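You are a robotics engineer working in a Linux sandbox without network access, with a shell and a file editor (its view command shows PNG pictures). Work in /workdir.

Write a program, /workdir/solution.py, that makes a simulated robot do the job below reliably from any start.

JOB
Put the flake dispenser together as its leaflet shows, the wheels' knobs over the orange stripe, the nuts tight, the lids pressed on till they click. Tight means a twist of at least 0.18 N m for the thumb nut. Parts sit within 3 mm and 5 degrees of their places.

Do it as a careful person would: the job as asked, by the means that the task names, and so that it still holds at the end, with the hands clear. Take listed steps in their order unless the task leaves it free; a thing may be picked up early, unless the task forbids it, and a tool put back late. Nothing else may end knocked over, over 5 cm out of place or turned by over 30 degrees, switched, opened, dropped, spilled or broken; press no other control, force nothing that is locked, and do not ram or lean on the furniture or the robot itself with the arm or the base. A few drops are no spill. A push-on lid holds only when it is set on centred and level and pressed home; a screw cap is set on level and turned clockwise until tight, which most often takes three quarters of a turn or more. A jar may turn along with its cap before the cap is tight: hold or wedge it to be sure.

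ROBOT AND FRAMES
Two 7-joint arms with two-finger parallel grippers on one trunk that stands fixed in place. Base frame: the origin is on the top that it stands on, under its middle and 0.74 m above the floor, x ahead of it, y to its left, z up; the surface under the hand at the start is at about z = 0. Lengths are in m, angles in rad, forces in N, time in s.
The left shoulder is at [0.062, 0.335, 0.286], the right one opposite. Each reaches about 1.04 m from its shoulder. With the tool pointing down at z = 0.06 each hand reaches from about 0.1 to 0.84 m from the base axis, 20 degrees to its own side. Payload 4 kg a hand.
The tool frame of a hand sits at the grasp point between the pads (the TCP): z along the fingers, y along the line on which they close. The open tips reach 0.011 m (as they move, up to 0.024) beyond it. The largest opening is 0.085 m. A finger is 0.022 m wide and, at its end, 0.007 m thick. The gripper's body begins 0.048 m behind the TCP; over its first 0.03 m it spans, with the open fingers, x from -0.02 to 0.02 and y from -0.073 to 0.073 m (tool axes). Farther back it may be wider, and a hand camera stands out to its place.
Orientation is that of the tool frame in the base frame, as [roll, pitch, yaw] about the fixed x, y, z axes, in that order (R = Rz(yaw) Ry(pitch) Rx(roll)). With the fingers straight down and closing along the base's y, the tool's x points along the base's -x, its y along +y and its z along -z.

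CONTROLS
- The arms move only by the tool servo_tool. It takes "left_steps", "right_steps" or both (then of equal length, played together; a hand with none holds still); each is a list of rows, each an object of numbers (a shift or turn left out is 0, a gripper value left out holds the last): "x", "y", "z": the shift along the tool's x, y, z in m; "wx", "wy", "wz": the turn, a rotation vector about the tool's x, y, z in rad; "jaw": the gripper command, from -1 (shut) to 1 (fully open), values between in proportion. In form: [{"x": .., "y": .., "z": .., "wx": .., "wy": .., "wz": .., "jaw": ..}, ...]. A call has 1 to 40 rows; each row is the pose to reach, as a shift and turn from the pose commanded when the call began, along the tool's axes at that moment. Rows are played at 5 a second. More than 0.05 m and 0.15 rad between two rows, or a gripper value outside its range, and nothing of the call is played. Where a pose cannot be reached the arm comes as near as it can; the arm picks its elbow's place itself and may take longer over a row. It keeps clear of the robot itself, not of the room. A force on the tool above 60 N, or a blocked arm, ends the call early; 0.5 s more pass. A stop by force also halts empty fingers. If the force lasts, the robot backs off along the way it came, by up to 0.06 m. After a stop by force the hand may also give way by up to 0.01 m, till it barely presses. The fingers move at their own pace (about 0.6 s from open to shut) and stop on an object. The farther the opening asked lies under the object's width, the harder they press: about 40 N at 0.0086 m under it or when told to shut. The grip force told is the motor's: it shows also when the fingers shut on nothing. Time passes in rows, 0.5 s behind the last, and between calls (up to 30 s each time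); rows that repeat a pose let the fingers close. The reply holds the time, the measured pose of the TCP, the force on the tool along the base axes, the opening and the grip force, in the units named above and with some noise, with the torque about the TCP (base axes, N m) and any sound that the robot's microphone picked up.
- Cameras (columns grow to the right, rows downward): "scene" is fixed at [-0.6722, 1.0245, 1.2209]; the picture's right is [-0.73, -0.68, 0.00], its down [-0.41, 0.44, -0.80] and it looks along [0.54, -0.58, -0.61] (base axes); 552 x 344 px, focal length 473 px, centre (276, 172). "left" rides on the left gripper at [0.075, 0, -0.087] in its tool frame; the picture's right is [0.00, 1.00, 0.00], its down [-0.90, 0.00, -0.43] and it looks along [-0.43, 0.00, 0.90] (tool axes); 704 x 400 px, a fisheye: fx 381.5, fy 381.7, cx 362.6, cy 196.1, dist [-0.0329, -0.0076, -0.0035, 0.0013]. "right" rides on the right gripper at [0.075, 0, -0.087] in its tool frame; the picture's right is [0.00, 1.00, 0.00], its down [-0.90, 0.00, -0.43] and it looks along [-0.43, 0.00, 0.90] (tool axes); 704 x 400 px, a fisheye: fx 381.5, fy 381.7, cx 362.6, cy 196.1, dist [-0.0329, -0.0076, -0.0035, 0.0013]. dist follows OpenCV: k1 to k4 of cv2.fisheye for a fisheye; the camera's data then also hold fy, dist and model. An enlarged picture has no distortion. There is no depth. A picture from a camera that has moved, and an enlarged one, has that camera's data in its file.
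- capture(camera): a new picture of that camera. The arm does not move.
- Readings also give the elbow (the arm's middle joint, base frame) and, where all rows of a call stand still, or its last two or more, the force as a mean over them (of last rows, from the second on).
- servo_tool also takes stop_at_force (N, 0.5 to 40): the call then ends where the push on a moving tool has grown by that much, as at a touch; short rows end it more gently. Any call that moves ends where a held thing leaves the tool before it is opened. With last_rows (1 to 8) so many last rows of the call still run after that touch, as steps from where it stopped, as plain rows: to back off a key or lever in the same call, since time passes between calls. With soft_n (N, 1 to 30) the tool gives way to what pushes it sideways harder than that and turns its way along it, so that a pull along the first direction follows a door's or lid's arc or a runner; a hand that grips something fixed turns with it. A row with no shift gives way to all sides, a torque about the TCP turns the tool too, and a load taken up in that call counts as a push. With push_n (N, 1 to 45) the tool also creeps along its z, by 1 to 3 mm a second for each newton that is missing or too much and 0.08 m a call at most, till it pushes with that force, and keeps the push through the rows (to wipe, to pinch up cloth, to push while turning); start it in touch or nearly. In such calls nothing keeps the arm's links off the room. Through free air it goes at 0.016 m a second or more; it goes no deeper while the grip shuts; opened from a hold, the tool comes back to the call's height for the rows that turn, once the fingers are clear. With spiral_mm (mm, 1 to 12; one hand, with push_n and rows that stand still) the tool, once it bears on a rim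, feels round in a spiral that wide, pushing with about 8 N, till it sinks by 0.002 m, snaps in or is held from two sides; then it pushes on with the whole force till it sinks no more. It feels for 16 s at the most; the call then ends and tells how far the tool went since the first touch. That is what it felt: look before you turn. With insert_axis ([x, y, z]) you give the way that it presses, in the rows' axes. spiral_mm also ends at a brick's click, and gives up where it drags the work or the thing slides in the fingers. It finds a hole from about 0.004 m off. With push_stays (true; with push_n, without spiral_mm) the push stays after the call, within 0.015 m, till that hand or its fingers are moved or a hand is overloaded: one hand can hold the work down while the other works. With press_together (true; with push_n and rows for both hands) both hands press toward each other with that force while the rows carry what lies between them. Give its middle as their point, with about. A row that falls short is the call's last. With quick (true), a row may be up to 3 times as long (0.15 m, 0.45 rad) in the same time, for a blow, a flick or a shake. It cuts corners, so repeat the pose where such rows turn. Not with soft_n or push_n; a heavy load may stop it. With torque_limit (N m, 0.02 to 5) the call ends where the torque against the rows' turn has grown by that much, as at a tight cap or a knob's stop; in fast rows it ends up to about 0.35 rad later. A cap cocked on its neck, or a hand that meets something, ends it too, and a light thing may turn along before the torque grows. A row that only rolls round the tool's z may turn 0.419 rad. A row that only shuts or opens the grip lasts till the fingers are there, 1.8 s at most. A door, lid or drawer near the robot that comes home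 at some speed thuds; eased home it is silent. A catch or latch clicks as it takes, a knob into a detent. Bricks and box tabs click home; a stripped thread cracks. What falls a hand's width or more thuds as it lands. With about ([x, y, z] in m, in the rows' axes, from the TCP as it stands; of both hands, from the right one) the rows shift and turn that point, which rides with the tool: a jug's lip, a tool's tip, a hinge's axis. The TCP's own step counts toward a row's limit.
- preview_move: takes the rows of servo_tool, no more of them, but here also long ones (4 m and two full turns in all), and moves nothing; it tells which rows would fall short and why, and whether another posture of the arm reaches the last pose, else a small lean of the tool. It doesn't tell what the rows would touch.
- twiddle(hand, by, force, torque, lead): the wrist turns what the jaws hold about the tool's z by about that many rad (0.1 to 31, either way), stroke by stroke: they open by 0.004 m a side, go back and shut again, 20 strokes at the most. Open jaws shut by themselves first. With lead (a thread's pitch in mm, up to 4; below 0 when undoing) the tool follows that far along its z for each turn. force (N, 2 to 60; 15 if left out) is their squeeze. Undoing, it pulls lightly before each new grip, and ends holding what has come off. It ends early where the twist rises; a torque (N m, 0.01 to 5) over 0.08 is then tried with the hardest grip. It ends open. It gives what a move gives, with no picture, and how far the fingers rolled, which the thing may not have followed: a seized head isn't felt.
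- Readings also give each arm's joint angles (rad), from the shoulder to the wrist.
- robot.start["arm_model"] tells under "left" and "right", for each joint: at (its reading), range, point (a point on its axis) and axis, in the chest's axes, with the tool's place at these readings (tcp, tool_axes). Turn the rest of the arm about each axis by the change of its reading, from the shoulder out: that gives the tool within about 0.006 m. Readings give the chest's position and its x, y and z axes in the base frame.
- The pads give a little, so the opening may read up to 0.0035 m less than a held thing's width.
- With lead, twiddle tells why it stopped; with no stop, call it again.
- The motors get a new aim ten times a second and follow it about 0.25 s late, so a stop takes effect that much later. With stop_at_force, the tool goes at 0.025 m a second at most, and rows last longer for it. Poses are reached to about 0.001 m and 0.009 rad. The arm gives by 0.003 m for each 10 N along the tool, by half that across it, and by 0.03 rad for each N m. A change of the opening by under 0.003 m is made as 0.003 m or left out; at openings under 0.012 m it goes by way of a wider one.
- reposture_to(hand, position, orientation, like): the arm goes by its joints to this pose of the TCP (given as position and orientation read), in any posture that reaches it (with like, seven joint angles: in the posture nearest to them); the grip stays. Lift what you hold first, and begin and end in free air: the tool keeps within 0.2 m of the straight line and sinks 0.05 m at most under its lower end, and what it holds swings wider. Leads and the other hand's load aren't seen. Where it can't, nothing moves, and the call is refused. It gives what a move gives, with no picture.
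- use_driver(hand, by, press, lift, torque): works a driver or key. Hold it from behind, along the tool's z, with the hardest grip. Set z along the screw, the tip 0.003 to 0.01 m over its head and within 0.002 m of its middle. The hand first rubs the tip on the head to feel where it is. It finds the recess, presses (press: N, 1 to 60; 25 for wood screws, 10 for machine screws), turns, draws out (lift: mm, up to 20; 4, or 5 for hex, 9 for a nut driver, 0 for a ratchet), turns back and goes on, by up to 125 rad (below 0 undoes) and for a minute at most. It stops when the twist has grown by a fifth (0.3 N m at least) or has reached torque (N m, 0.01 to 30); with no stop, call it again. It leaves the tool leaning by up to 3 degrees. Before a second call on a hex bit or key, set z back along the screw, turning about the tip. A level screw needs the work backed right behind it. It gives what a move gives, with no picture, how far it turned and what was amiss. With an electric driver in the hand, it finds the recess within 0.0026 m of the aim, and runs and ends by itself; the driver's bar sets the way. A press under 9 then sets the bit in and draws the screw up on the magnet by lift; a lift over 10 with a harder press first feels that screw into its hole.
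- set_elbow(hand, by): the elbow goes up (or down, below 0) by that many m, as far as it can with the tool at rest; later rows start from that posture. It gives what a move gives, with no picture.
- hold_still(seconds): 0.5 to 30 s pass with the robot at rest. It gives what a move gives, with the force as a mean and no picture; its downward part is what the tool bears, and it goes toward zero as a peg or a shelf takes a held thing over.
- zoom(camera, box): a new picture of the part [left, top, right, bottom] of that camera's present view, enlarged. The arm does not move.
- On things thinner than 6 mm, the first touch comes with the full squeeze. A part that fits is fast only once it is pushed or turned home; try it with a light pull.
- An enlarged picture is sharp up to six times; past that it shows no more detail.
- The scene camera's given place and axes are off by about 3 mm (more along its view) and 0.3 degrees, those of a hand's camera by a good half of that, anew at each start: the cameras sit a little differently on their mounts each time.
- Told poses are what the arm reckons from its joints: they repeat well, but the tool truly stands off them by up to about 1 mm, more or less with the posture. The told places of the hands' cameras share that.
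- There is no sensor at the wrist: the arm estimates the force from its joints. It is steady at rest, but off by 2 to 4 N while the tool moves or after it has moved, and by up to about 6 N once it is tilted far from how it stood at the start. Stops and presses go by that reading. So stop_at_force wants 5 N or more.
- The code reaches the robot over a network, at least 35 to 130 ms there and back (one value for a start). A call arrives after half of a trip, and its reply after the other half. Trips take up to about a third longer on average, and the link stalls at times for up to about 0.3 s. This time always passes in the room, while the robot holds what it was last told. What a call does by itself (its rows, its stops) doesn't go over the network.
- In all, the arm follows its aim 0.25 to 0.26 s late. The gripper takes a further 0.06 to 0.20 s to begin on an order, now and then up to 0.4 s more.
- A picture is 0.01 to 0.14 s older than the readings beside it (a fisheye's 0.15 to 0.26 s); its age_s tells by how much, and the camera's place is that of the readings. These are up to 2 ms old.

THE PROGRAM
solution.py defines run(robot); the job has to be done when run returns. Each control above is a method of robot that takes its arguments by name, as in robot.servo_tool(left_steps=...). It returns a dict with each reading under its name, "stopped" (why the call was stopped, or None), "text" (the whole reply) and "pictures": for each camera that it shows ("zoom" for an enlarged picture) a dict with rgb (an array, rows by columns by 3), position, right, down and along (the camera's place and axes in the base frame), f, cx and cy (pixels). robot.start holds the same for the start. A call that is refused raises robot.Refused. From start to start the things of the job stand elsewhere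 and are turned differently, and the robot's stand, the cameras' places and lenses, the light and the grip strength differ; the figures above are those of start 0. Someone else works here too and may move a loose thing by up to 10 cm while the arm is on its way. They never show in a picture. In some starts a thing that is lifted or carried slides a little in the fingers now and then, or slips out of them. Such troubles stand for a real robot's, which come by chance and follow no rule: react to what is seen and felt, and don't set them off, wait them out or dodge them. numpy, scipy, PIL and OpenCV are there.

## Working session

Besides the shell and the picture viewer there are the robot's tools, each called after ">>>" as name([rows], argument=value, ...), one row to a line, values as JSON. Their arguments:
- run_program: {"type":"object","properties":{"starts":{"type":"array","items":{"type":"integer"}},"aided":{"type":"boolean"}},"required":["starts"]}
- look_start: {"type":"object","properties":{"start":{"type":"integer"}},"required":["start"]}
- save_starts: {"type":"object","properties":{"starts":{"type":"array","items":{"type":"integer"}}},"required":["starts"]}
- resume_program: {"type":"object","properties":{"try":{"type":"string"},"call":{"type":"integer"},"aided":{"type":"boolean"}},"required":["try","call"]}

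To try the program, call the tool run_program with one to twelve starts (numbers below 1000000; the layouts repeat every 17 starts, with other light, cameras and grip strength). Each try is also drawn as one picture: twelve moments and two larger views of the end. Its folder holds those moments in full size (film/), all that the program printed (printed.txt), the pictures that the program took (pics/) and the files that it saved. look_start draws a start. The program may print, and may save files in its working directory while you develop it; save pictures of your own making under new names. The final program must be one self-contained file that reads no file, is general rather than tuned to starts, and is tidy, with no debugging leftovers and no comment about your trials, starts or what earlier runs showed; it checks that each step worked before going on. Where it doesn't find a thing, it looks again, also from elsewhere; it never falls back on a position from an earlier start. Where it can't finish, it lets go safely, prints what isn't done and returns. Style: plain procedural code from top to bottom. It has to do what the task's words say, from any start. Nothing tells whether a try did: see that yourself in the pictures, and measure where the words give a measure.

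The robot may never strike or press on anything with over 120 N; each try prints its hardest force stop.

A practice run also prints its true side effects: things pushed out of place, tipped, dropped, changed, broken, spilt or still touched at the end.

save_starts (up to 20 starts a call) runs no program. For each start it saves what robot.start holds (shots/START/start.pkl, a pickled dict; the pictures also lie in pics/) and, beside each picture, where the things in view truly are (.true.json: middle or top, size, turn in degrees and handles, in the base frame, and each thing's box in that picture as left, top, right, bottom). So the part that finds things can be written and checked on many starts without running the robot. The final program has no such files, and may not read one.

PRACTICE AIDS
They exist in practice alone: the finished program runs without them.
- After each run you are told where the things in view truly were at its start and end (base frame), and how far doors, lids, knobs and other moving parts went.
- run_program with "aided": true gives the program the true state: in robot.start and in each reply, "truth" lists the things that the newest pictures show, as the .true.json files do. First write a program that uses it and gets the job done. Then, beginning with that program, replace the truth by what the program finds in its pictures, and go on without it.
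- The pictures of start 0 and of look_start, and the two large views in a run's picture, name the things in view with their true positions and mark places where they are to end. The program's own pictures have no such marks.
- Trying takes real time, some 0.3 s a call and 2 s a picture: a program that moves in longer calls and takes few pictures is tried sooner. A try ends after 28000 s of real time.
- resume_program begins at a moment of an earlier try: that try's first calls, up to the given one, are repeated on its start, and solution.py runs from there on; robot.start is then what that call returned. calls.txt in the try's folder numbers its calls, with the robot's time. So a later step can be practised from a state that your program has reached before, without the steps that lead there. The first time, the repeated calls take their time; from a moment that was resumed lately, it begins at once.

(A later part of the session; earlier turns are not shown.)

```bash
cd /workdir && ls -la . src dev runs && cat src/10_geom.py src/20_models.py
```

```text
.:
total 108
drwxr-xr-x  9 agent agent  4096 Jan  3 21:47 .
drwxr-xr-x 22 root  root   4096 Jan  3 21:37 ..
drwxr-xr-x  2 agent agent  4096 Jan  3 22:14 dev
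drwxr-xr-x  2 agent agent  4096 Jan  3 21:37 pics
drwxr-xr-x 30 agent agent  4096 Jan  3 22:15 runs
drwxr-xr-x 26 agent agent  4096 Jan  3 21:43 shots
-rw-r--r--  1 agent agent 43905 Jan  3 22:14 solution.py
drwxr-xr-x  2 agent agent  4096 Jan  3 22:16 src
drwxr-xr-x  3 agent agent  4096 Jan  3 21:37 start0
-rw-r--r--  1 agent agent   808 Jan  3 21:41 tab.py
-rw-r--r--  1 agent agent 19207 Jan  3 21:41 tab.txt
drwxr-xr-x  2 agent agent  4096 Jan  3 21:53 v

dev:
total 68
drwxr-xr-x 2 agent agent 4096 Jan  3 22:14 .
drwxr-xr-x 9 agent agent 4096 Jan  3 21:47 ..
-rw-r--r-- 1 agent agent 1925 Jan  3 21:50 cal1.py
-rw-r--r-- 1 agent agent 2559 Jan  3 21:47 dims1.py
-rw-r--r-- 1 agent agent 2943 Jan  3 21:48 e2.py
-rw-r--r-- 1 agent agent  675 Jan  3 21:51 e3.py
-rw-r--r-- 1 agent agent 3436 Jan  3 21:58 e4.py
-rw-r--r-- 1 agent agent 8042 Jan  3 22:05 e4head.py
-rw-r--r-- 1 agent agent 1455 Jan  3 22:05 e5.py
-rw-r--r-- 1 agent agent  532 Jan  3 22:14 e6.py
-rw-r--r-- 1 agent agent 1337 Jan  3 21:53 hook.py
-rw-r--r-- 1 agent agent 1954 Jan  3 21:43 lib0.py
-rw-r--r-- 1 agent agent  538 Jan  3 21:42 mont.py
-rw-r--r-- 1 agent agent  191 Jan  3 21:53 pre.py
-rw-r--r-- 1 agent agent 4362 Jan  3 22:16 tools.py

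runs:
total 120
drwxr-xr-x 30 agent agent 4096 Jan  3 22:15 .
drwxr-xr-x  9 agent agent 4096 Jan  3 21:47 ..
drwxr-xr-x  3 agent agent 4096 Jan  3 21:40 002_start1
drwxr-xr-x  4 agent agent 4096 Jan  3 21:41 003_start7
drwxr-xr-x  4 agent agent 4096 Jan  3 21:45 005_start6
drwxr-xr-x  4 agent agent 4096 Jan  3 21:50 006_start3
drwxr-xr-x  4 agent agent 4096 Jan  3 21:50 006_start6
drwxr-xr-x  4 agent agent 4096 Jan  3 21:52 007_start0
drwxr-xr-x  4 agent agent 4096 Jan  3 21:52 007_start11
drwxr-xr-x  4 agent agent 4096 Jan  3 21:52 007_start12
drwxr-xr-x  4 agent agent 4096 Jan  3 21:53 007_start15
drwxr-xr-x  4 agent agent 4096 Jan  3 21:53 007_start27
drwxr-xr-x  4 agent agent 4096 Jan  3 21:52 007_start4
drwxr-xr-x  4 agent agent 4096 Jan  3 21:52 007_start6
drwxr-xr-x  4 agent agent 4096 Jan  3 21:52 007_start8
drwxr-xr-x  4 agent agent 4096 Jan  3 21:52 007_start9
drwxr-xr-x  4 agent agent 4096 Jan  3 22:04 008_start3
drwxr-xr-x  3 agent agent 4096 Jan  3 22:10 009_start3
drwxr-xr-x  4 agent agent 4096 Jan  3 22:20 010_start0
drwxr-xr-x  4 agent agent 4096 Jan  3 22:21 010_start10
drwxr-xr-x  4 agent agent 4096 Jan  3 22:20 010_start11
drwxr-xr-x  4 agent agent 4096 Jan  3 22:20 010_start13
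drwxr-xr-x  4 agent agent 4096 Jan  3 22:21 010_start14
drwxr-xr-x  4 agent agent 4096 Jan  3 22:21 010_start15
drwxr-xr-x  4 agent agent 4096 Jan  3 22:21 010_start16
drwxr-xr-x  4 agent agent 4096 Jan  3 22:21 010_start27
drwxr-xr-x  4 agent agent 4096 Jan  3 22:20 010_start5
drwxr-xr-x  4 agent agent 4096 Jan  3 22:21 010_start6
drwxr-xr-x  4 agent agent 4096 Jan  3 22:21 010_start8
drwxr-xr-x  4 agent agent 4096 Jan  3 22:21 010_start9

src:
total 72
drwxr-xr-x 2 agent agent 4096 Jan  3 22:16 .
drwxr-xr-x 9 agent agent 4096 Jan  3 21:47 ..
-rw-r--r-- 1 agent agent 6882 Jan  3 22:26 10_geom.py
-rw-r--r-- 1 agent agent 5775 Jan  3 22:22 20_models.py
-rw-r--r-- 1 agent agent 9657 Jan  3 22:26 30_vision.py
-rw-r--r-- 1 agent agent 9114 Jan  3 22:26 35_search.py
-rw-r--r-- 1 agent agent 6681 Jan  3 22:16 40_motion.py
-rw-r--r-- 1 agent agent 5553 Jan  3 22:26 50_routes.py
-rw-r--r-- 1 agent agent 4647 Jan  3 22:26 60_looking.py
"""Assembles the flake dispenser with two arms, guided by the hand cameras.

Every thing on the table is modelled as boxes and cylinders. The models are found in
pictures by their edges and colours, and the same models serve to plan grasps that touch
nothing else. Poses are 4 x 4 matrices in the base frame, in metres.
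"""
from functools import lru_cache
from itertools import product
from types import SimpleNamespace as Record

import cv2
import numpy as np
from scipy import ndimage
from scipy.spatial.transform import Rotation

MM = 0.001
DEG = np.pi / 180
X, Y, Z = np.eye(3)


# ---------------------------------------------------------------- poses

def shift(x=0.0, y=0.0, z=0.0):
    pose = np.eye(4)
    pose[:3, 3] = x, y, z
    return pose


def turn(vector):
    pose = np.eye(4)
    pose[:3, :3] = cv2.Rodrigues(np.asarray(vector, float))[0]
    return pose


def inverse(pose):
    return np.linalg.inv(pose)


def carry(pose, points):
    return points @ pose[:3, :3].T + pose[:3, 3]


def unit(vectors):
    return vectors / (np.linalg.norm(vectors, axis=-1, keepdims=True) + 1e-12)


def nudged(pose, step):
    """The pose after a shift and a turn (six numbers) along its own axes."""
    return pose @ shift(*step[:3]) @ turn(step[3:])


def step_between(start, end):
    """The shift and turn, along the axes of start, that lead to end."""
    change = inverse(start) @ end
    return np.r_[change[:3, 3], Rotation.from_matrix(change[:3, :3]).as_rotvec()]


def gap(start, end):
    """Distance and angle between two poses."""
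    step = step_between(start, end)
    return np.linalg.norm(step[:3]), np.linalg.norm(step[3:])


def raised(pose, height):
    return shift(z=height) @ pose


# ---------------------------------------------------------------- solid models

HOLE, CLEAR, HAZE, METAL, GREY, WOOD, WHITE, BLACK, TEAL, ORANGE = range(10)


def block(colour, length, width, bottom, top, x=0, y=0):
    """A box given in mm, as a row: middle, half sizes, roundness, colour."""
    sizes = [x, y, (bottom + top) / 2, length / 2, width / 2, (top - bottom) / 2]
    return [size * MM for size in sizes] + [0, colour]


def drum(colour, diameter, bottom, top, x=0, y=0):
    """A cylinder along z, as a row like that of a block."""
    return block(colour, diameter, diameter, bottom, top, x, y)[:6] + [1, colour]


def distances(solids, points):
    """Signed distance of every point (rows) from every solid (columns)."""
    offset = points[:, None] - solids[:, :3]
    out = np.abs(offset) - solids[:, 3:6]
    drums = solids[:, 6] > 0
    out[:, drums, 0] = np.hypot(offset[:, drums, 0], offset[:, drums, 1]) - solids[drums, 3]
    out[:, drums, 1] = -1
    return np.sqrt((np.maximum(out, 0) ** 2).sum(2)) + np.minimum(out.max(2), 0)


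def clearance(solids, points):
    """Signed distance of every point from the body that the solids and holes make."""
    apart = distances(solids, points)
    holes = solids[:, 7] == HOLE
    return np.maximum(apart[:, ~holes].min(1), -apart[:, holes].min(1, initial=1))


def first_hit(solids, eye, rays, passing=CLEAR):
    """Where each ray first meets material that it cannot pass, in ray lengths; inf where it does not."""
    solids = solids[solids[:, 7] != passing]
    holes, drums = solids[:, 7] == HOLE, solids[:, 6] > 0
    half = solids[:, 3:6] + 1e-6 * holes[:, None]
    start = eye - solids[:, :3]
    slope = 1 / (rays[:, None] + 1e-12)
    enter = -start * slope - half * np.abs(slope)
    leave = -start * slope + half * np.abs(slope)
    flat = (rays[:, :2] ** 2).sum(1, keepdims=True) + 1e-15
    middle = -(rays[:, :2] @ start[drums, :2].T) / flat
    square = middle ** 2 - ((start[drums, :2] ** 2).sum(1) - half[drums, 0] ** 2) / flat
    chord = np.where(square > 0, np.sqrt(np.abs(square)), -1)
    enter[:, drums, :2] = (middle - chord)[..., None]
    leave[:, drums, :2] = (middle + chord)[..., None]
    enter, leave = enter.max(2), leave.min(2)
    probes = np.where(holes, leave, enter) + 1e-7
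    within = (probes[..., None] > enter[:, None]) & (probes[..., None] < leave[:, None])
    filled = within[..., ~holes].any(2) & ~within[..., holes].any(2) & (probes > 0)
    return np.where(filled, probes, np.inf).min(1)


def spread(half, spacing):
    """Evenly spaced places between -1 and 1 on a line of the given half length."""
    count = max(1, round(2 * half / spacing))
    return (np.arange(count) + 0.5) * 2 / count - 1


def sharp_edges(solids, spacing):
    """Points on the edges of a body, with their directions and the solid of each."""
    points, directions, owners = [], [], []
    for owner, solid in enumerate(solids):
        found = []
        if solid[6]:
            for angle, end in product(np.pi * spread(np.pi * solid[3], 0.7 * spacing), (-1, 1)):
                found.append(([np.cos(angle), np.sin(angle), end], [-np.sin(angle), np.cos(angle), 0]))
        else:
            for axis, a, b in product(range(3), (-1, 1), (-1, 1)):
                if solid[3 + axis] > 1.7 * MM:
                    found += [(np.roll([place, a, b], axis), np.roll(X, axis))
                              for place in spread(solid[3 + axis], spacing)]
        points += [solid[:3] + solid[3:6] * place for place, _ in found]
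        directions += [direction for _, direction in found]
        owners += [owner] * len(found)
    points, directions, owners = np.array(points), np.array(directions, float), np.array(owners)
    first = np.where(np.abs(directions[:, 2:]) > 0.5, X, Z)
    second = np.cross(directions, first)
    filled = sum(clearance(solids, points + 0.05 * MM * (a * first + b * second)) < 0
                 for a, b in product((-1, 1), (-1, 1)))
    real = filled % 2 == 1
    return points[real], directions[real], owners[real]


def surface_points(solids, spacing):
    """Points all over the outside of a body, for collision tests."""
    clouds = []
    for solid in solids[solids[:, 7] != HOLE]:
        lines = [np.linspace(-1, 1, int(np.ceil(2 * half / spacing)) + 1) for half in solid[3:6]]
        grid = np.stack(np.meshgrid(*lines), -1).reshape(-1, 3)
        grid = grid[np.abs(grid).max(1) == 1]
        if solid[6]:
            grid[:, :2] = unit(grid[:, :2]) * np.abs(grid[:, :2]).max(1, keepdims=True)
        clouds.append(solid[:3] + grid * solid[3:6])
    points = np.vstack(clouds)
    return points[np.abs(clearance(solids, points)) < 0.6 * MM]


def model(solids, bevel=0.5, spacing=3):
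    solids = np.array(solids, float)
    points, directions, owners = sharp_edges(solids, spacing * MM)
    skin = surface_points(solids, max(4, spacing) * MM)
    middle = (skin.min(0) + skin.max(0)) / 2
    return Record(solids=solids, points=points, directions=directions, owners=owners, skin=skin,
                  bevel=bevel * MM, spacing=spacing * MM, middle=middle,
                  radius=np.linalg.norm(skin - middle, axis=1).max())


# ---------------------------------------------------------------- the things of the job

SIDES = (-1, 1)


def frame(colour, outer, inner, bottom, top, x=0, y=0):
    """A square tube."""
    return [block(colour, outer, outer, bottom, top, x, y), block(HOLE, inner, inner, bottom, top, x, y)]


# The base has its stripe toward -y, a chute its slots along y, a wheel its knob toward -z.
SHAPES = {
    "base": model([block(WHITE, 260, 120, 0, 18), block(HOLE, 152, 57, 15, 18),
                   block(ORANGE, 150, 14, 18, 18.2, y=-45),
                   *[drum(METAL, 8, 18, 113, x=108 * side) for side in SIDES]], bevel=1.5, spacing=6),
    "catcher": model([block(TEAL, 150, 55, -10, 10), block(HOLE, 144.8, 49.8, -7.3, 10)], spacing=5),
    "pillar": model([drum(METAL, 22, -35, 35), drum(HOLE, 9, -34, 34),
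                     drum(HOLE, 11.4, 34, 35), drum(HOLE, 11.4, -35, -34)]),
    "plate": model([block(WHITE, 250, 56, -4, 4),
                    *[block(HOLE, 37.2, 37.2, -4, 4, x=45 * side) for side in SIDES],
                    *[block(HOLE, 9.4, 9.4, -4, 4, x=108 * side) for side in SIDES]], spacing=5),
    "nut": model([drum(BLACK, 27.7, -8, 8), drum(HOLE, 8.4, -8, 8)], spacing=2.5),
    "chute": model([block(TEAL, 52, 52, -17, 35), block(TEAL, 36, 36, -35, -17),
                    block(HOLE, 46.4, 46.4, -14, 35), block(HOLE, 31.8, 31.8, -35, -14),
                    *[block(HOLE, 9.2, 2.8, 1, 35, y=24.6 * side) for side in SIDES]]),
    "wheel": model([drum(BLACK, 31, -41, -26.7), drum(WHITE, 8, -26.7, 40.5), drum(ORANGE, 35, -14.7, 26.5)]),
    "hopper": model([*frame(WHITE, 59, 58, 43, 47), block(CLEAR, 58, 58, -38, 43),
                     *frame(WHITE, 44.8, 38.6, -47, -38)], bevel=0.2, spacing=4),
    "lid": model([block(ORANGE, 60, 60, -6, -2), drum(ORANGE, 22, -2, 13), block(ORANGE, 52, 52, -14, -6)], bevel=1),
    "pillar board": model([block(GREY, 260, 260, 0, 8),
                           *[block(WOOD, 8, 66, 8, 22, x=85 * side, y=90) for side in SIDES],
                           *[drum(WOOD, 7, 8, 23, x=x, y=-90) for x in (-97.5, -32.5, 32.5, 97.5)]], spacing=8),
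    "hopper board": model([block(GREY, 260, 260, 0, 8),
                           *[row for side in SIDES for row in frame(WOOD, 52, 38, 8, 28, x=90 * side)],
                           *[row for side in SIDES for row in frame(WOOD, 58, 47, 8, 20, x=90 * side, y=90)],
                           *[row for y in (0, 90) for row in frame(WOOD, 60, 54, 8, 18, y=y)],
                           *[block(WOOD, 10, 40, 8, 14, x=x, y=-88) for x in (-89, -51, 51, 89)]], spacing=8),
    "leaflet": model([block(WHITE, 420, 322, -2, 0)], spacing=12),
}
LEAFLET_UP = np.array([0, np.sin(55 * DEG), np.cos(55 * DEG)])

# For each kind: how many there are, how often it repeats in a turn about its z (0: it is round),
# whether it is the same upside down, and which of its axes may point up when it is at rest.
KINDS = {
    "base": Record(count=1, folds=1, flips=False, ups=[Z]),
    "leaflet": Record(count=1, folds=1, flips=False, ups=[LEAFLET_UP]),
    "hopper board": Record(count=1, folds=1, flips=False, ups=[Z]),
    "pillar board": Record(count=1, folds=1, flips=False, ups=[Z]),
    "catcher": Record(count=1, folds=2, flips=False, ups=[Z, -Z, Y]),
    "plate": Record(count=1, folds=2, flips=True, ups=[Z]),
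    "chute": Record(count=2, folds=2, flips=False, ups=[Z, X, Y, -Z]),
    "lid": Record(count=2, folds=4, flips=False, ups=[Z, -Z]),
    "wheel": Record(count=2, folds=0, flips=False, ups=[X, Z]),
    "nut": Record(count=2, folds=0, flips=True, ups=[Z, X]),
    "hopper": Record(count=2, folds=4, flips=False, ups=[Z, X, -Z]),
    "pillar": Record(count=2, folds=0, flips=True, ups=[Z, X]),
}
FURNISHINGS = ("base", "leaflet", "hopper board", "pillar board")


def standing_on(up):
    """The turn that brings a direction of a model to point up."""
    axis = np.cross(up, Z)
    return turn((unit(axis) if axis.any() else X) * np.arccos(np.clip(up[2], -1, 1)))


@lru_cache(maxsize=None)
def gripper_with_gap(millimetres):
    half = millimetres / 2
    tip = fingertip(millimetres * MM) / MM
    solids = [block(BLACK, 66, 84, -142, -66), block(BLACK, 28, 30, -96, -58, x=-34),
              block(BLACK, 70, 34, -124, -79, x=66), block(WHITE, 50, 94, -172, -138, x=55),
              drum(WHITE, 78, -260, -142), drum(WHITE, 110, -355, -260)]
    knuckle = 62 + half * 0.25
    for side in SIDES:
        for length, inner, outer, back, front in [
                (22, half, half + 7.5, tip - 38, tip), (15, half + 7, half + 13.5, tip - 40, tip - 6),
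                (35, half + 1, half + 16, tip - 54, tip - 37), (27, half + 10, half + 33, tip - 62, tip - 44),
                (39, min(half, 0.5 * half + 5), 0.5 * half + 48, -72, tip - 54), (27, 0, knuckle, -98, -62)]:
            solids.append(block(BLACK, length, outer - inner, back, front, y=side * (inner + outer) / 2))
    solids = np.array(solids)
    return Record(solids=solids, skin=surface_points(solids, 40 * MM))


def open_pads():
    """The outline of the fully open fingertips, as a hand's own camera sees it."""
    pads = model([block(GREY, 19.9, 8.4, -27, 10.4, x=-0.95, y=46.85 * side) for side in SIDES], 0.2, 1)
    x, y, z = pads.points.T / MM
    clean = (z > 10) | (z > -15) & ((x > 0) == (abs(y) > 47))
    pads.points, pads.directions, pads.owners = pads.points[clean], pads.directions[clean], pads.owners[clean]
    return pads


def fingertip(width):
    """How far the fingertips reach beyond the TCP at an opening; they swing on links."""
    return np.sqrt(0.0575 ** 2 - (width / 2 - 0.0057) ** 2) - 0.033


def gripper(width):
    """The model of a hand with its camera and wrist, in the tool frame."""
    return gripper_with_gap(round(width / MM))
```

```bash
cd /workdir && cat src/30_vision.py src/35_search.py
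```

```text
# ---------------------------------------------------------------- fitting models to pictures

# How each colour differs from its surroundings, in brightness and in redness.
CONTRAST = np.zeros((10, 2))
CONTRAST[[HAZE, WOOD, WHITE, BLACK, TEAL, ORANGE]] = [1, 0], [0.3, 1], [1, 0], [-1, 0], [0, -1], [0, 1]
# For the edges of each colour: the contrast at which one is half seen, and how much one counts.
FAINT = np.array([0.08, 0.04, 0.05, 0.08, 0.08] + 5 * [0.12])
WEIGHT = np.array([0.4, 0.25] + 8 * [1.0])
TAPS = np.linspace(-1, 1, 27)


def tones(rgb):
    """Log brightness and redness (below zero for teal) of every pixel."""
    rgb = rgb.astype(np.float32)
    total = rgb.sum(2) + 30
    return np.dstack([np.log(total), (2 * rgb[..., 0] - rgb[..., 1] - rgb[..., 2]) / total])


def camera_pose(picture):
    pose = np.eye(4)
    pose[:3] = np.column_stack([picture[key] for key in ("right", "down", "along", "position")])
    pose[:3, :3] = Rotation.from_matrix(pose[:3, :3]).as_matrix()
    return pose


def make_view(picture, correction, screens):
    """A pinhole picture with its camera's pose; screens are (model, pose) pairs in the way."""
    told = camera_pose(picture)
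    layers = [cv2.GaussianBlur(tones(picture["rgb"]), (0, 0), 0.7)]
    for _ in range(3):
        layers.append(cv2.pyrDown(layers[-1]))
    return Record(told=told, camera=told @ correction, focal=picture["f"], layers=layers, screens=screens,
                  centre=np.array([picture["cx"], picture["cy"]]) - 0.5, usual=np.median(layers[3], axis=(0, 1)),
                  size=np.array(picture["rgb"].shape[1::-1]))


def project(view, points):
    local = (points - view.camera[:3, 3]) @ view.camera[:3, :3]
    return local[..., :2] / np.maximum(local[..., 2:], 1e-3) * view.focal + view.centre


def in_sight(view, points, screens=()):
    """Which points lie in the picture with nothing in front of them."""
    pixels = project(view, points)
    seen = ((pixels > 4) & (pixels < view.size - 5)).all(1)
    for shape, pose in [*view.screens, *screens]:
        back = inverse(pose)
        eye = carry(back, view.camera[:3, 3])
        seen[seen] = first_hit(shape.solids, eye, carry(back, points[seen]) - eye) > 0.995
    return seen


def outline(shape, eye):
    """The edges seen from eye, all in the model's frame.

    Gives the points, their directions, their normals across the line of sight and their
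    colours. On the silhouette the normals point outward, and clear material has the colour HAZE;
    other edges have the colour CLEAR or HOLE.
    """
    points, directions, owners = [shape.points], [shape.directions], [shape.owners]
    for owner, solid in enumerate(shape.solids):
        toward = eye[:2] - solid[:2]
        if solid[6] and solid[7] != HOLE and np.hypot(*toward) > 1.5 * solid[3]:
            for side in (-1, 1):
                angle = np.arctan2(toward[1], toward[0]) + side * np.arccos(solid[3] / np.hypot(*toward))
                line = np.outer(spread(solid[5], shape.spacing), Z) + [np.cos(angle), np.sin(angle), 0]
                points.append(solid[:3] + line * solid[3:6])
                directions.append(np.tile(Z, (len(line), 1)))
                owners.append(np.full(len(line), owner))
    points, directions, owners = np.vstack(points), np.vstack(directions), np.concatenate(owners)
    rays = points - eye
    normals = np.cross(directions, unit(rays))
    seen = first_hit(shape.solids, eye, rays) > 1 - 0.3 * MM / np.linalg.norm(rays, axis=1)
    seen &= np.linalg.norm(normals, axis=1) > 0.3
    points, directions, owners, rays = points[seen], directions[seen], owners[seen], rays[seen]
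    normals = unit(normals[seen])
    colours = shape.solids[owners, 7].astype(int)
    clear = colours == CLEAR
    free = np.zeros((2, len(rays)), bool)
    for row, beside in zip(free, (rays + 0.1 * MM * normals, rays - 0.1 * MM * normals)):
        row[~clear] = np.isinf(first_hit(shape.solids, eye, beside[~clear]))
        if clear.any():
            row[clear] = np.isinf(first_hit(shape.solids, eye, beside[clear], passing=HOLE))
    normals[free[1]] *= -1
    rim = free[0] != free[1]
    first = np.where(np.abs(directions[:, 2:]) > 0.5, X, Z)
    slant = np.abs((normals * first).sum(1))
    rounding = shape.bevel * (slant + np.sqrt(np.abs(1 - slant ** 2)) - 1) * rim
    colours = np.where(clear, np.where(rim, HAZE, CLEAR), np.where(rim, colours, HOLE))
    return Record(points=points - rounding[:, None] * normals, directions=directions, normals=normals,
                  colours=colours, owners=owners)


def find_edges(shape, pose, view, reach, screens=()):
    """Looks for edges in the picture within reach of each edge of the model.

    Gives, for each edge point, the offsets along its normal and the strengths (0 to 1) of the
    picture's edges there; None if hardly any of the model is in sight.
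    """
    eye = carry(inverse(pose), view.camera[:3, 3])
    edges = outline(shape, eye)
    seen = in_sight(view, carry(pose, edges.points), screens)
    if seen.sum() < 12:
        return None
    points, normals, colours = edges.points[seen], edges.normals[seen], edges.colours[seen]
    pixel = np.median(np.linalg.norm(points - eye, axis=1)) / view.focal
    reach = max(reach, 4 * pixel)
    pitch = reach * (TAPS[1] - TAPS[0])
    level = int(np.clip(np.round(np.log2(1.3 * pitch / pixel)), 0, 3))
    across = points[:, None] + reach * TAPS[:, None] * normals[:, None]
    profile = 0
    for along in (-0.3, -0.1, 0.1, 0.3):
        places = across + along * min(shape.spacing, 4 * MM) * edges.directions[seen][:, None]
        pixels = (project(view, carry(pose, places)) / 2 ** level).astype(np.float32)
        profile = profile + cv2.remap(view.layers[level], pixels, None, cv2.INTER_CUBIC,
                                      borderMode=cv2.BORDER_REPLICATE) / 4
    drop = (profile[:, :-2] - profile[:, 2:]) * 1.5 * pixel * 2 ** level / pitch
    size = np.linalg.norm(drop, axis=2)
    expected = CONTRAST[colours]
    telling = expected.any(1)
    size[telling] = np.maximum((drop * expected[:, None]).sum(2), 0.2 * size)[telling]
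    before, peak, after = size[:, :-2], size[:, 1:-1], size[:, 2:]
    fine = np.clip(0.5 * (after - before) / np.maximum(2 * peak - before - after, 1e-9), -0.5, 0.5)
    strength = ((peak > before) & (peak >= after)) * peak ** 2 / (peak ** 2 + FAINT[colours, None] ** 2)
    return Record(points=points, normals=normals, colours=colours, owners=edges.owners[seen], pixel=pixel,
                  offsets=reach * TAPS[2:-2] + fine * pitch, strength=strength,
                  pull=strength * np.sqrt(peak / (peak.max(1, keepdims=True) + 1e-9)), weight=WEIGHT[colours])


def solve_edges(finds, slopes, widths, drift, freedom):
    """The step of the unknowns that lays most model edges on picture edges.

    slopes tell how the edge points move with the unknowns; widths are the shrinking
    tolerances; drift is how far the unknowns already are from their guess, and freedom how far
    they are expected to be at most.
    """
    offsets, pull = np.vstack([f.offsets for f in finds]), np.vstack([f.pull for f in finds])
    weight = np.concatenate([f.weight for f in finds])
    grain = np.concatenate([np.full(len(f.points), 0.6 * f.pixel) for f in finds])
    slopes = np.vstack(slopes)
    stiffness = 1 / np.asarray(freedom) ** 2
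    step = np.zeros(len(stiffness))
    for width in widths:
        width = np.hypot(width, grain)
        miss = offsets - (slopes @ step)[:, None]
        belief = pull * np.exp(-0.5 * (miss / width[:, None]) ** 2)
        belief *= (0.2 * weight / width ** 2 / (belief.sum(1) + 0.2))[:, None]
        system = slopes.T @ (slopes * belief.sum(1)[:, None]) + np.diag(stiffness)
        step += np.linalg.solve(system, slopes.T @ (belief * miss).sum(1) - stiffness * (drift + step))
    return step


def edge_slopes(find, frame):
    """How edge points move along their normals as the model shifts and turns in some frame.

    frame is the model's pose in that frame.
    """
    normals = find.normals @ frame[:3, :3].T
    return np.hstack([normals, np.cross(carry(frame, find.points), normals)])


def freedom(shifts, turns):
    """Six tolerances from mm and degrees; each may be one number or three."""
    return np.r_[np.ones(3) * shifts * MM, np.ones(3) * turns * DEG]


def agreement(finds):
    """The share of the models' edges that the pictures show where they should be."""
    total = hits = 0
    for find in finds:
        width = np.hypot(0.5 * MM, 0.9 * find.pixel)
        hits += find.weight @ (find.strength * np.exp(-0.5 * (find.offsets / width) ** 2)).max(1)
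        total += find.weight.sum()
    return hits / (total + 3)


def fit(pieces, guess, views, loose, reach=6 * MM, screens=()):
    """Refines the pose of a rigid group of (model, pose in the group) pieces.

    Gives the pose and how well the pictures agree with it.
    """
    pose = guess
    while True:
        placed = [(shape, pose @ place) for shape, place in pieces]
        finds, slopes = [], []
        for view, (index, (shape, place)) in product(views, enumerate(pieces)):
            others = [*screens, *placed[:index], *placed[index + 1:]]
            find = find_edges(shape, pose @ place, view, max(reach, 1.5 * MM), others)
            if find:
                finds.append(find)
                slopes.append(edge_slopes(find, place))
        if not finds or reach < 0.7 * MM:
            return pose, agreement(finds)
        widths = reach * np.geomspace(0.5, 0.2, 8)
        pose = nudged(pose, solve_edges(finds, slopes, widths, step_between(guess, pose), loose))
        reach /= 2


# ---------------------------------------------------------------- searching pictures for things

VOXEL = 3 * MM
HEADINGS = 8
TELLING_COLOURS = (WOOD, WHITE, BLACK, TEAL, ORANGE)


def colour_shares(tone, usual):
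    """How much each tone looks like each of the telling colours, from 0 to 1."""
    light, red = tone[..., 0] - usual[0], tone[..., 1] - usual[1]
    teal, orange = np.clip((-red - 0.12) / 0.12, 0, 1), np.clip((red - 0.38) / 0.15, 0, 1)
    plain = 1 - teal - orange
    return np.stack([np.clip((red - 0.1) / 0.1, 0, 1) * plain, np.clip((light - 0.1) / 0.25, 0, 1) * plain,
                     np.clip((-light - 0.25) / 0.35, 0, 1) * plain, teal, orange], -1)


def overhead_clues(view):
    """Edges by heading and colours of a view, redrawn as if the camera looked straight down.

    Gives the layers, the last of which marks what is in sight, and their focal length.
    """
    eye, focal = view.camera[:3, 3], 130
    slants = (np.arange(-450, 450, dtype=np.float32) + 0.5) / (3 * focal)
    ground = eye + eye[2] * np.dstack([*np.meshgrid(slants, slants, indexing="ij"), -np.ones((900, 900))])
    level = int(np.clip(np.log2(view.focal / (3 * focal)), 0, 3))
    tone = cv2.remap(view.layers[level], (project(view, ground) / 2 ** level).astype(np.float32), None,
                     cv2.INTER_LINEAR, borderMode=cv2.BORDER_REPLICATE)
    seen = in_sight(view, ground[4::9, 4::9].reshape(-1, 3)).reshape(100, 100)
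    seen = np.kron(ndimage.binary_erosion(seen), np.ones((3, 3), np.float32))
    along_x, along_y = (cv2.Sobel(tone, cv2.CV_32F, *order, scale=0.375) for order in ((0, 1), (1, 0)))
    energy = (along_x ** 2 + along_y ** 2).sum(2)
    doubled = np.arctan2(2 * (along_x * along_y).sum(2), (along_x ** 2 - along_y ** 2).sum(2))
    strength = energy / (energy + 0.01) * (energy > 0.4 * cv2.dilate(energy, np.ones((3, 3))))
    layers = []
    for heading in range(HEADINGS):
        response = strength * np.clip(3 * np.cos(doubled - 2 * np.pi * heading / HEADINGS) - 1.6, 0, 1)
        layers.append(cv2.dilate(response, np.ones((3, 3))))
    layers += list(np.moveaxis(colour_shares(tone, view.usual), 2, 0))
    layers = [cv2.resize(layer, (300, 300), interpolation=cv2.INTER_AREA) * seen for layer in layers]
    return np.dstack([*layers, seen]), focal


def clue_volume(views, low, high):
    """For each voxel of a box, the mean of the clues that the views show there, from 0 to 255."""
    low = np.asarray(low, float)
    xs, ys, zs = (np.arange(low[axis], high[axis], VOXEL) for axis in range(3))
    maps = [(view.camera[:3, 3], *overhead_clues(view)) for view in views]
    clues = np.zeros((HEADINGS + len(TELLING_COLOURS), len(zs), len(xs), len(ys)), np.uint8)
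    for level, z in enumerate(zs):
        total = np.zeros((len(xs), len(ys), len(clues) + 1), np.float32)
        for eye, layers, focal in maps:
            rows, columns = ((places - at) * focal / max(eye[2] - z, 0.01) + len(layers) / 2
                             for places, at in zip((xs, ys), eye))
            (top, bottom), (left, right) = (np.searchsorted(line, (0, len(layers))) for line in (rows, columns))
            total[top:bottom, left:right] += layers[rows[top:bottom].astype(int)][:, columns[left:right].astype(int)]
        clues[:, level] = np.moveaxis(255 * total[..., :-1] / (total[..., -1:] + 0.3), 2, 0)
    return Record(low=low, clues=clues)


def coloured_patches(shape, eye):
    """Points of a model's telling colours that are seen from eye, and those colours."""
    targets = shape.skin[::max(1, len(shape.skin) // 150)]
    rays = 0.85 * targets + 0.15 * shape.middle - eye
    depth = first_hit(shape.solids, eye, rays)
    points = eye + (rays * np.minimum(depth, 9)[:, None])[np.isfinite(depth)]
    opaque = shape.solids[shape.solids[:, 7] > CLEAR]
    colours = opaque[np.abs(distances(opaque, points)).argmin(1), 7].astype(int)
    return points[colours >= WOOD], colours[colours >= WOOD]


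def evenly(count, most):
    return np.unique(np.linspace(0, count - 1, min(count, most)).round().astype(int))


def propose(volume, kind, up, heights, most):
    """The likeliest poses, with their scores, of a thing whose direction up points upward.

    heights bounds where its lowest point may be.
    """
    shape, tipped = SHAPES[kind], standing_on(up)
    edges = outline(shape, shape.middle + 0.5 * up)
    level = np.flatnonzero((np.abs(edges.directions @ up) < 0.45) & (edges.colours != CLEAR))
    inner = edges.colours[level] == HOLE
    chosen = np.r_[level[~inner][evenly((~inner).sum(), 36)], level[inner][evenly(inner.sum(), 12)]]
    patches, colours = coloured_patches(shape, shape.middle + 0.5 * up)
    tinted = [index for colour in set(colours) if kind != "hopper"
              for index in np.flatnonzero(colours == colour)[evenly((colours == colour).sum(), 20)]]
    points = np.vstack([edges.points[chosen], patches[tinted]]) - shape.middle
    below = -((shape.skin - shape.middle) @ up).min()
    _, levels, rows, columns = volume.clues.shape
    rises = np.round(points @ up / VOXEL).astype(int)
    first, last = np.round((np.array(heights) + below - volume.low[2]) / VOXEL).astype(int)
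    first, last = max(first, 0), min(last + 1, levels)
    margin = int(np.linalg.norm(carry(tipped, points)[:, :2], axis=1).max() / VOXEL) + 2
    clues = np.pad(volume.clues, ((0, 0), (0, 0), (margin, margin), (margin, margin)))
    folds = KINDS[kind].folds if abs(up[2]) == 1 else 1
    yaws = np.linspace(0, 2 * np.pi / max(folds, 1), int(3 * margin / folds) if folds else 1, endpoint=False)
    best = np.zeros((last - first, rows, columns), np.uint16)
    best_yaw = np.zeros(best.shape, np.float32)
    for yaw in yaws:
        facing = turn(Z * yaw) @ tipped
        across = carry(facing, edges.directions[chosen])
        headings = np.round(np.arctan2(across[:, 0], -across[:, 1]) * HEADINGS / np.pi).astype(int) % HEADINGS
        channels = np.r_[headings, HEADINGS + colours[tinted] - WOOD].astype(int)
        cells = np.round(carry(facing, points)[:, :2] / VOXEL).astype(int) + margin
        total = np.zeros_like(best)
        for channel, rise, (row, column) in zip(channels, rises, cells):
            if first + rise >= 0 and last + rise <= levels:
                total += clues[channel, first + rise:last + rise, row:row + rows, column:column + columns]
        np.putmask(best_yaw, total > best, yaw)
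        np.maximum(best, total, out=best)
    flat, found = best.max(0), []
    for _ in range(most):
        row, column = np.unravel_index(flat.argmax(), flat.shape)
        height = best[:, row, column].argmax()
        place = shift(*volume.low + VOXEL * np.array([row, column, first + height]))
        pose = place @ turn(Z * best_yaw[height, row, column]) @ tipped @ shift(*-shape.middle)
        found.append((flat[row, column] / 255 / len(points), pose))
        flat[max(row - 5, 0):row + 6, max(column - 5, 0):column + 6] = 0
    return found


def tints_at(view, points):
    columns, rows = project(view, points).round().astype(int).T
    return colour_shares(view.layers[0][rows, columns], view.usual)


def colour_agreement(shape, pose, views):
    """The share of a model's coloured surface that has that colour in the pictures."""
    shares = [0.5]
    for view in views:
        points, colours = coloured_patches(shape, carry(inverse(pose), view.camera[:3, 3]))
        points = carry(pose, points)
        seen = in_sight(view, points) & (colours > WHITE)
        tints = tints_at(view, points[seen])
        shares += list(tints[np.arange(len(tints)), colours[seen] - WOOD])
    return np.mean(shares) if len(shares) > 1 else 1.0


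def wood_agreement(shape, pose, views):
    """The share of a board's wooden holders of which the pictures show something."""
    shares = []
    for solid in shape.solids[shape.solids[:, 7] == WOOD]:
        points = carry(pose, solid[:3] + solid[3:6] * np.array(list(product((-0.9, 0, 0.9), (-0.9, 0, 0.9), (0, 1)))))
        tints = [tints_at(view, points[in_sight(view, points)])[:, 0] for view in views]
        shares.append(np.sort(np.concatenate([[0], *tints]))[-6:].mean())
    return np.mean(shares)


def best_views(kind, pose, views, most=4):
    """The views that show most of a thing, and most closely."""
    shape = SHAPES[kind]
    points = carry(pose, shape.skin[evenly(len(shape.skin), 30)])
    worth = [in_sight(view, points).mean() ** 2 / np.linalg.norm(view.camera[:3, 3] - pose[:3, 3]) for view in views]
    return [views[index] for index in np.argsort(worth)[::-1][:most] if worth[index] > 0.3 * max(worth)]


def settle(kind, guess, views, reach=7 * MM, screens=()):
    """Fits a thing that lies about to the views. Gives its pose and a score from 0 to 1."""
    views = best_views(kind, guess, views)
    loose = freedom(8, 15 if kind not in FURNISHINGS else 1 if kind == "leaflet" else [0.01, 0.01, 5])
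    pose, score = fit([(SHAPES[kind], np.eye(4))], guess, views, loose, reach, screens)
    colouring = wood_agreement if "board" in kind else colour_agreement
    return pose, score * (0.3 + 0.7 * colouring(SHAPES[kind], pose, views))
```

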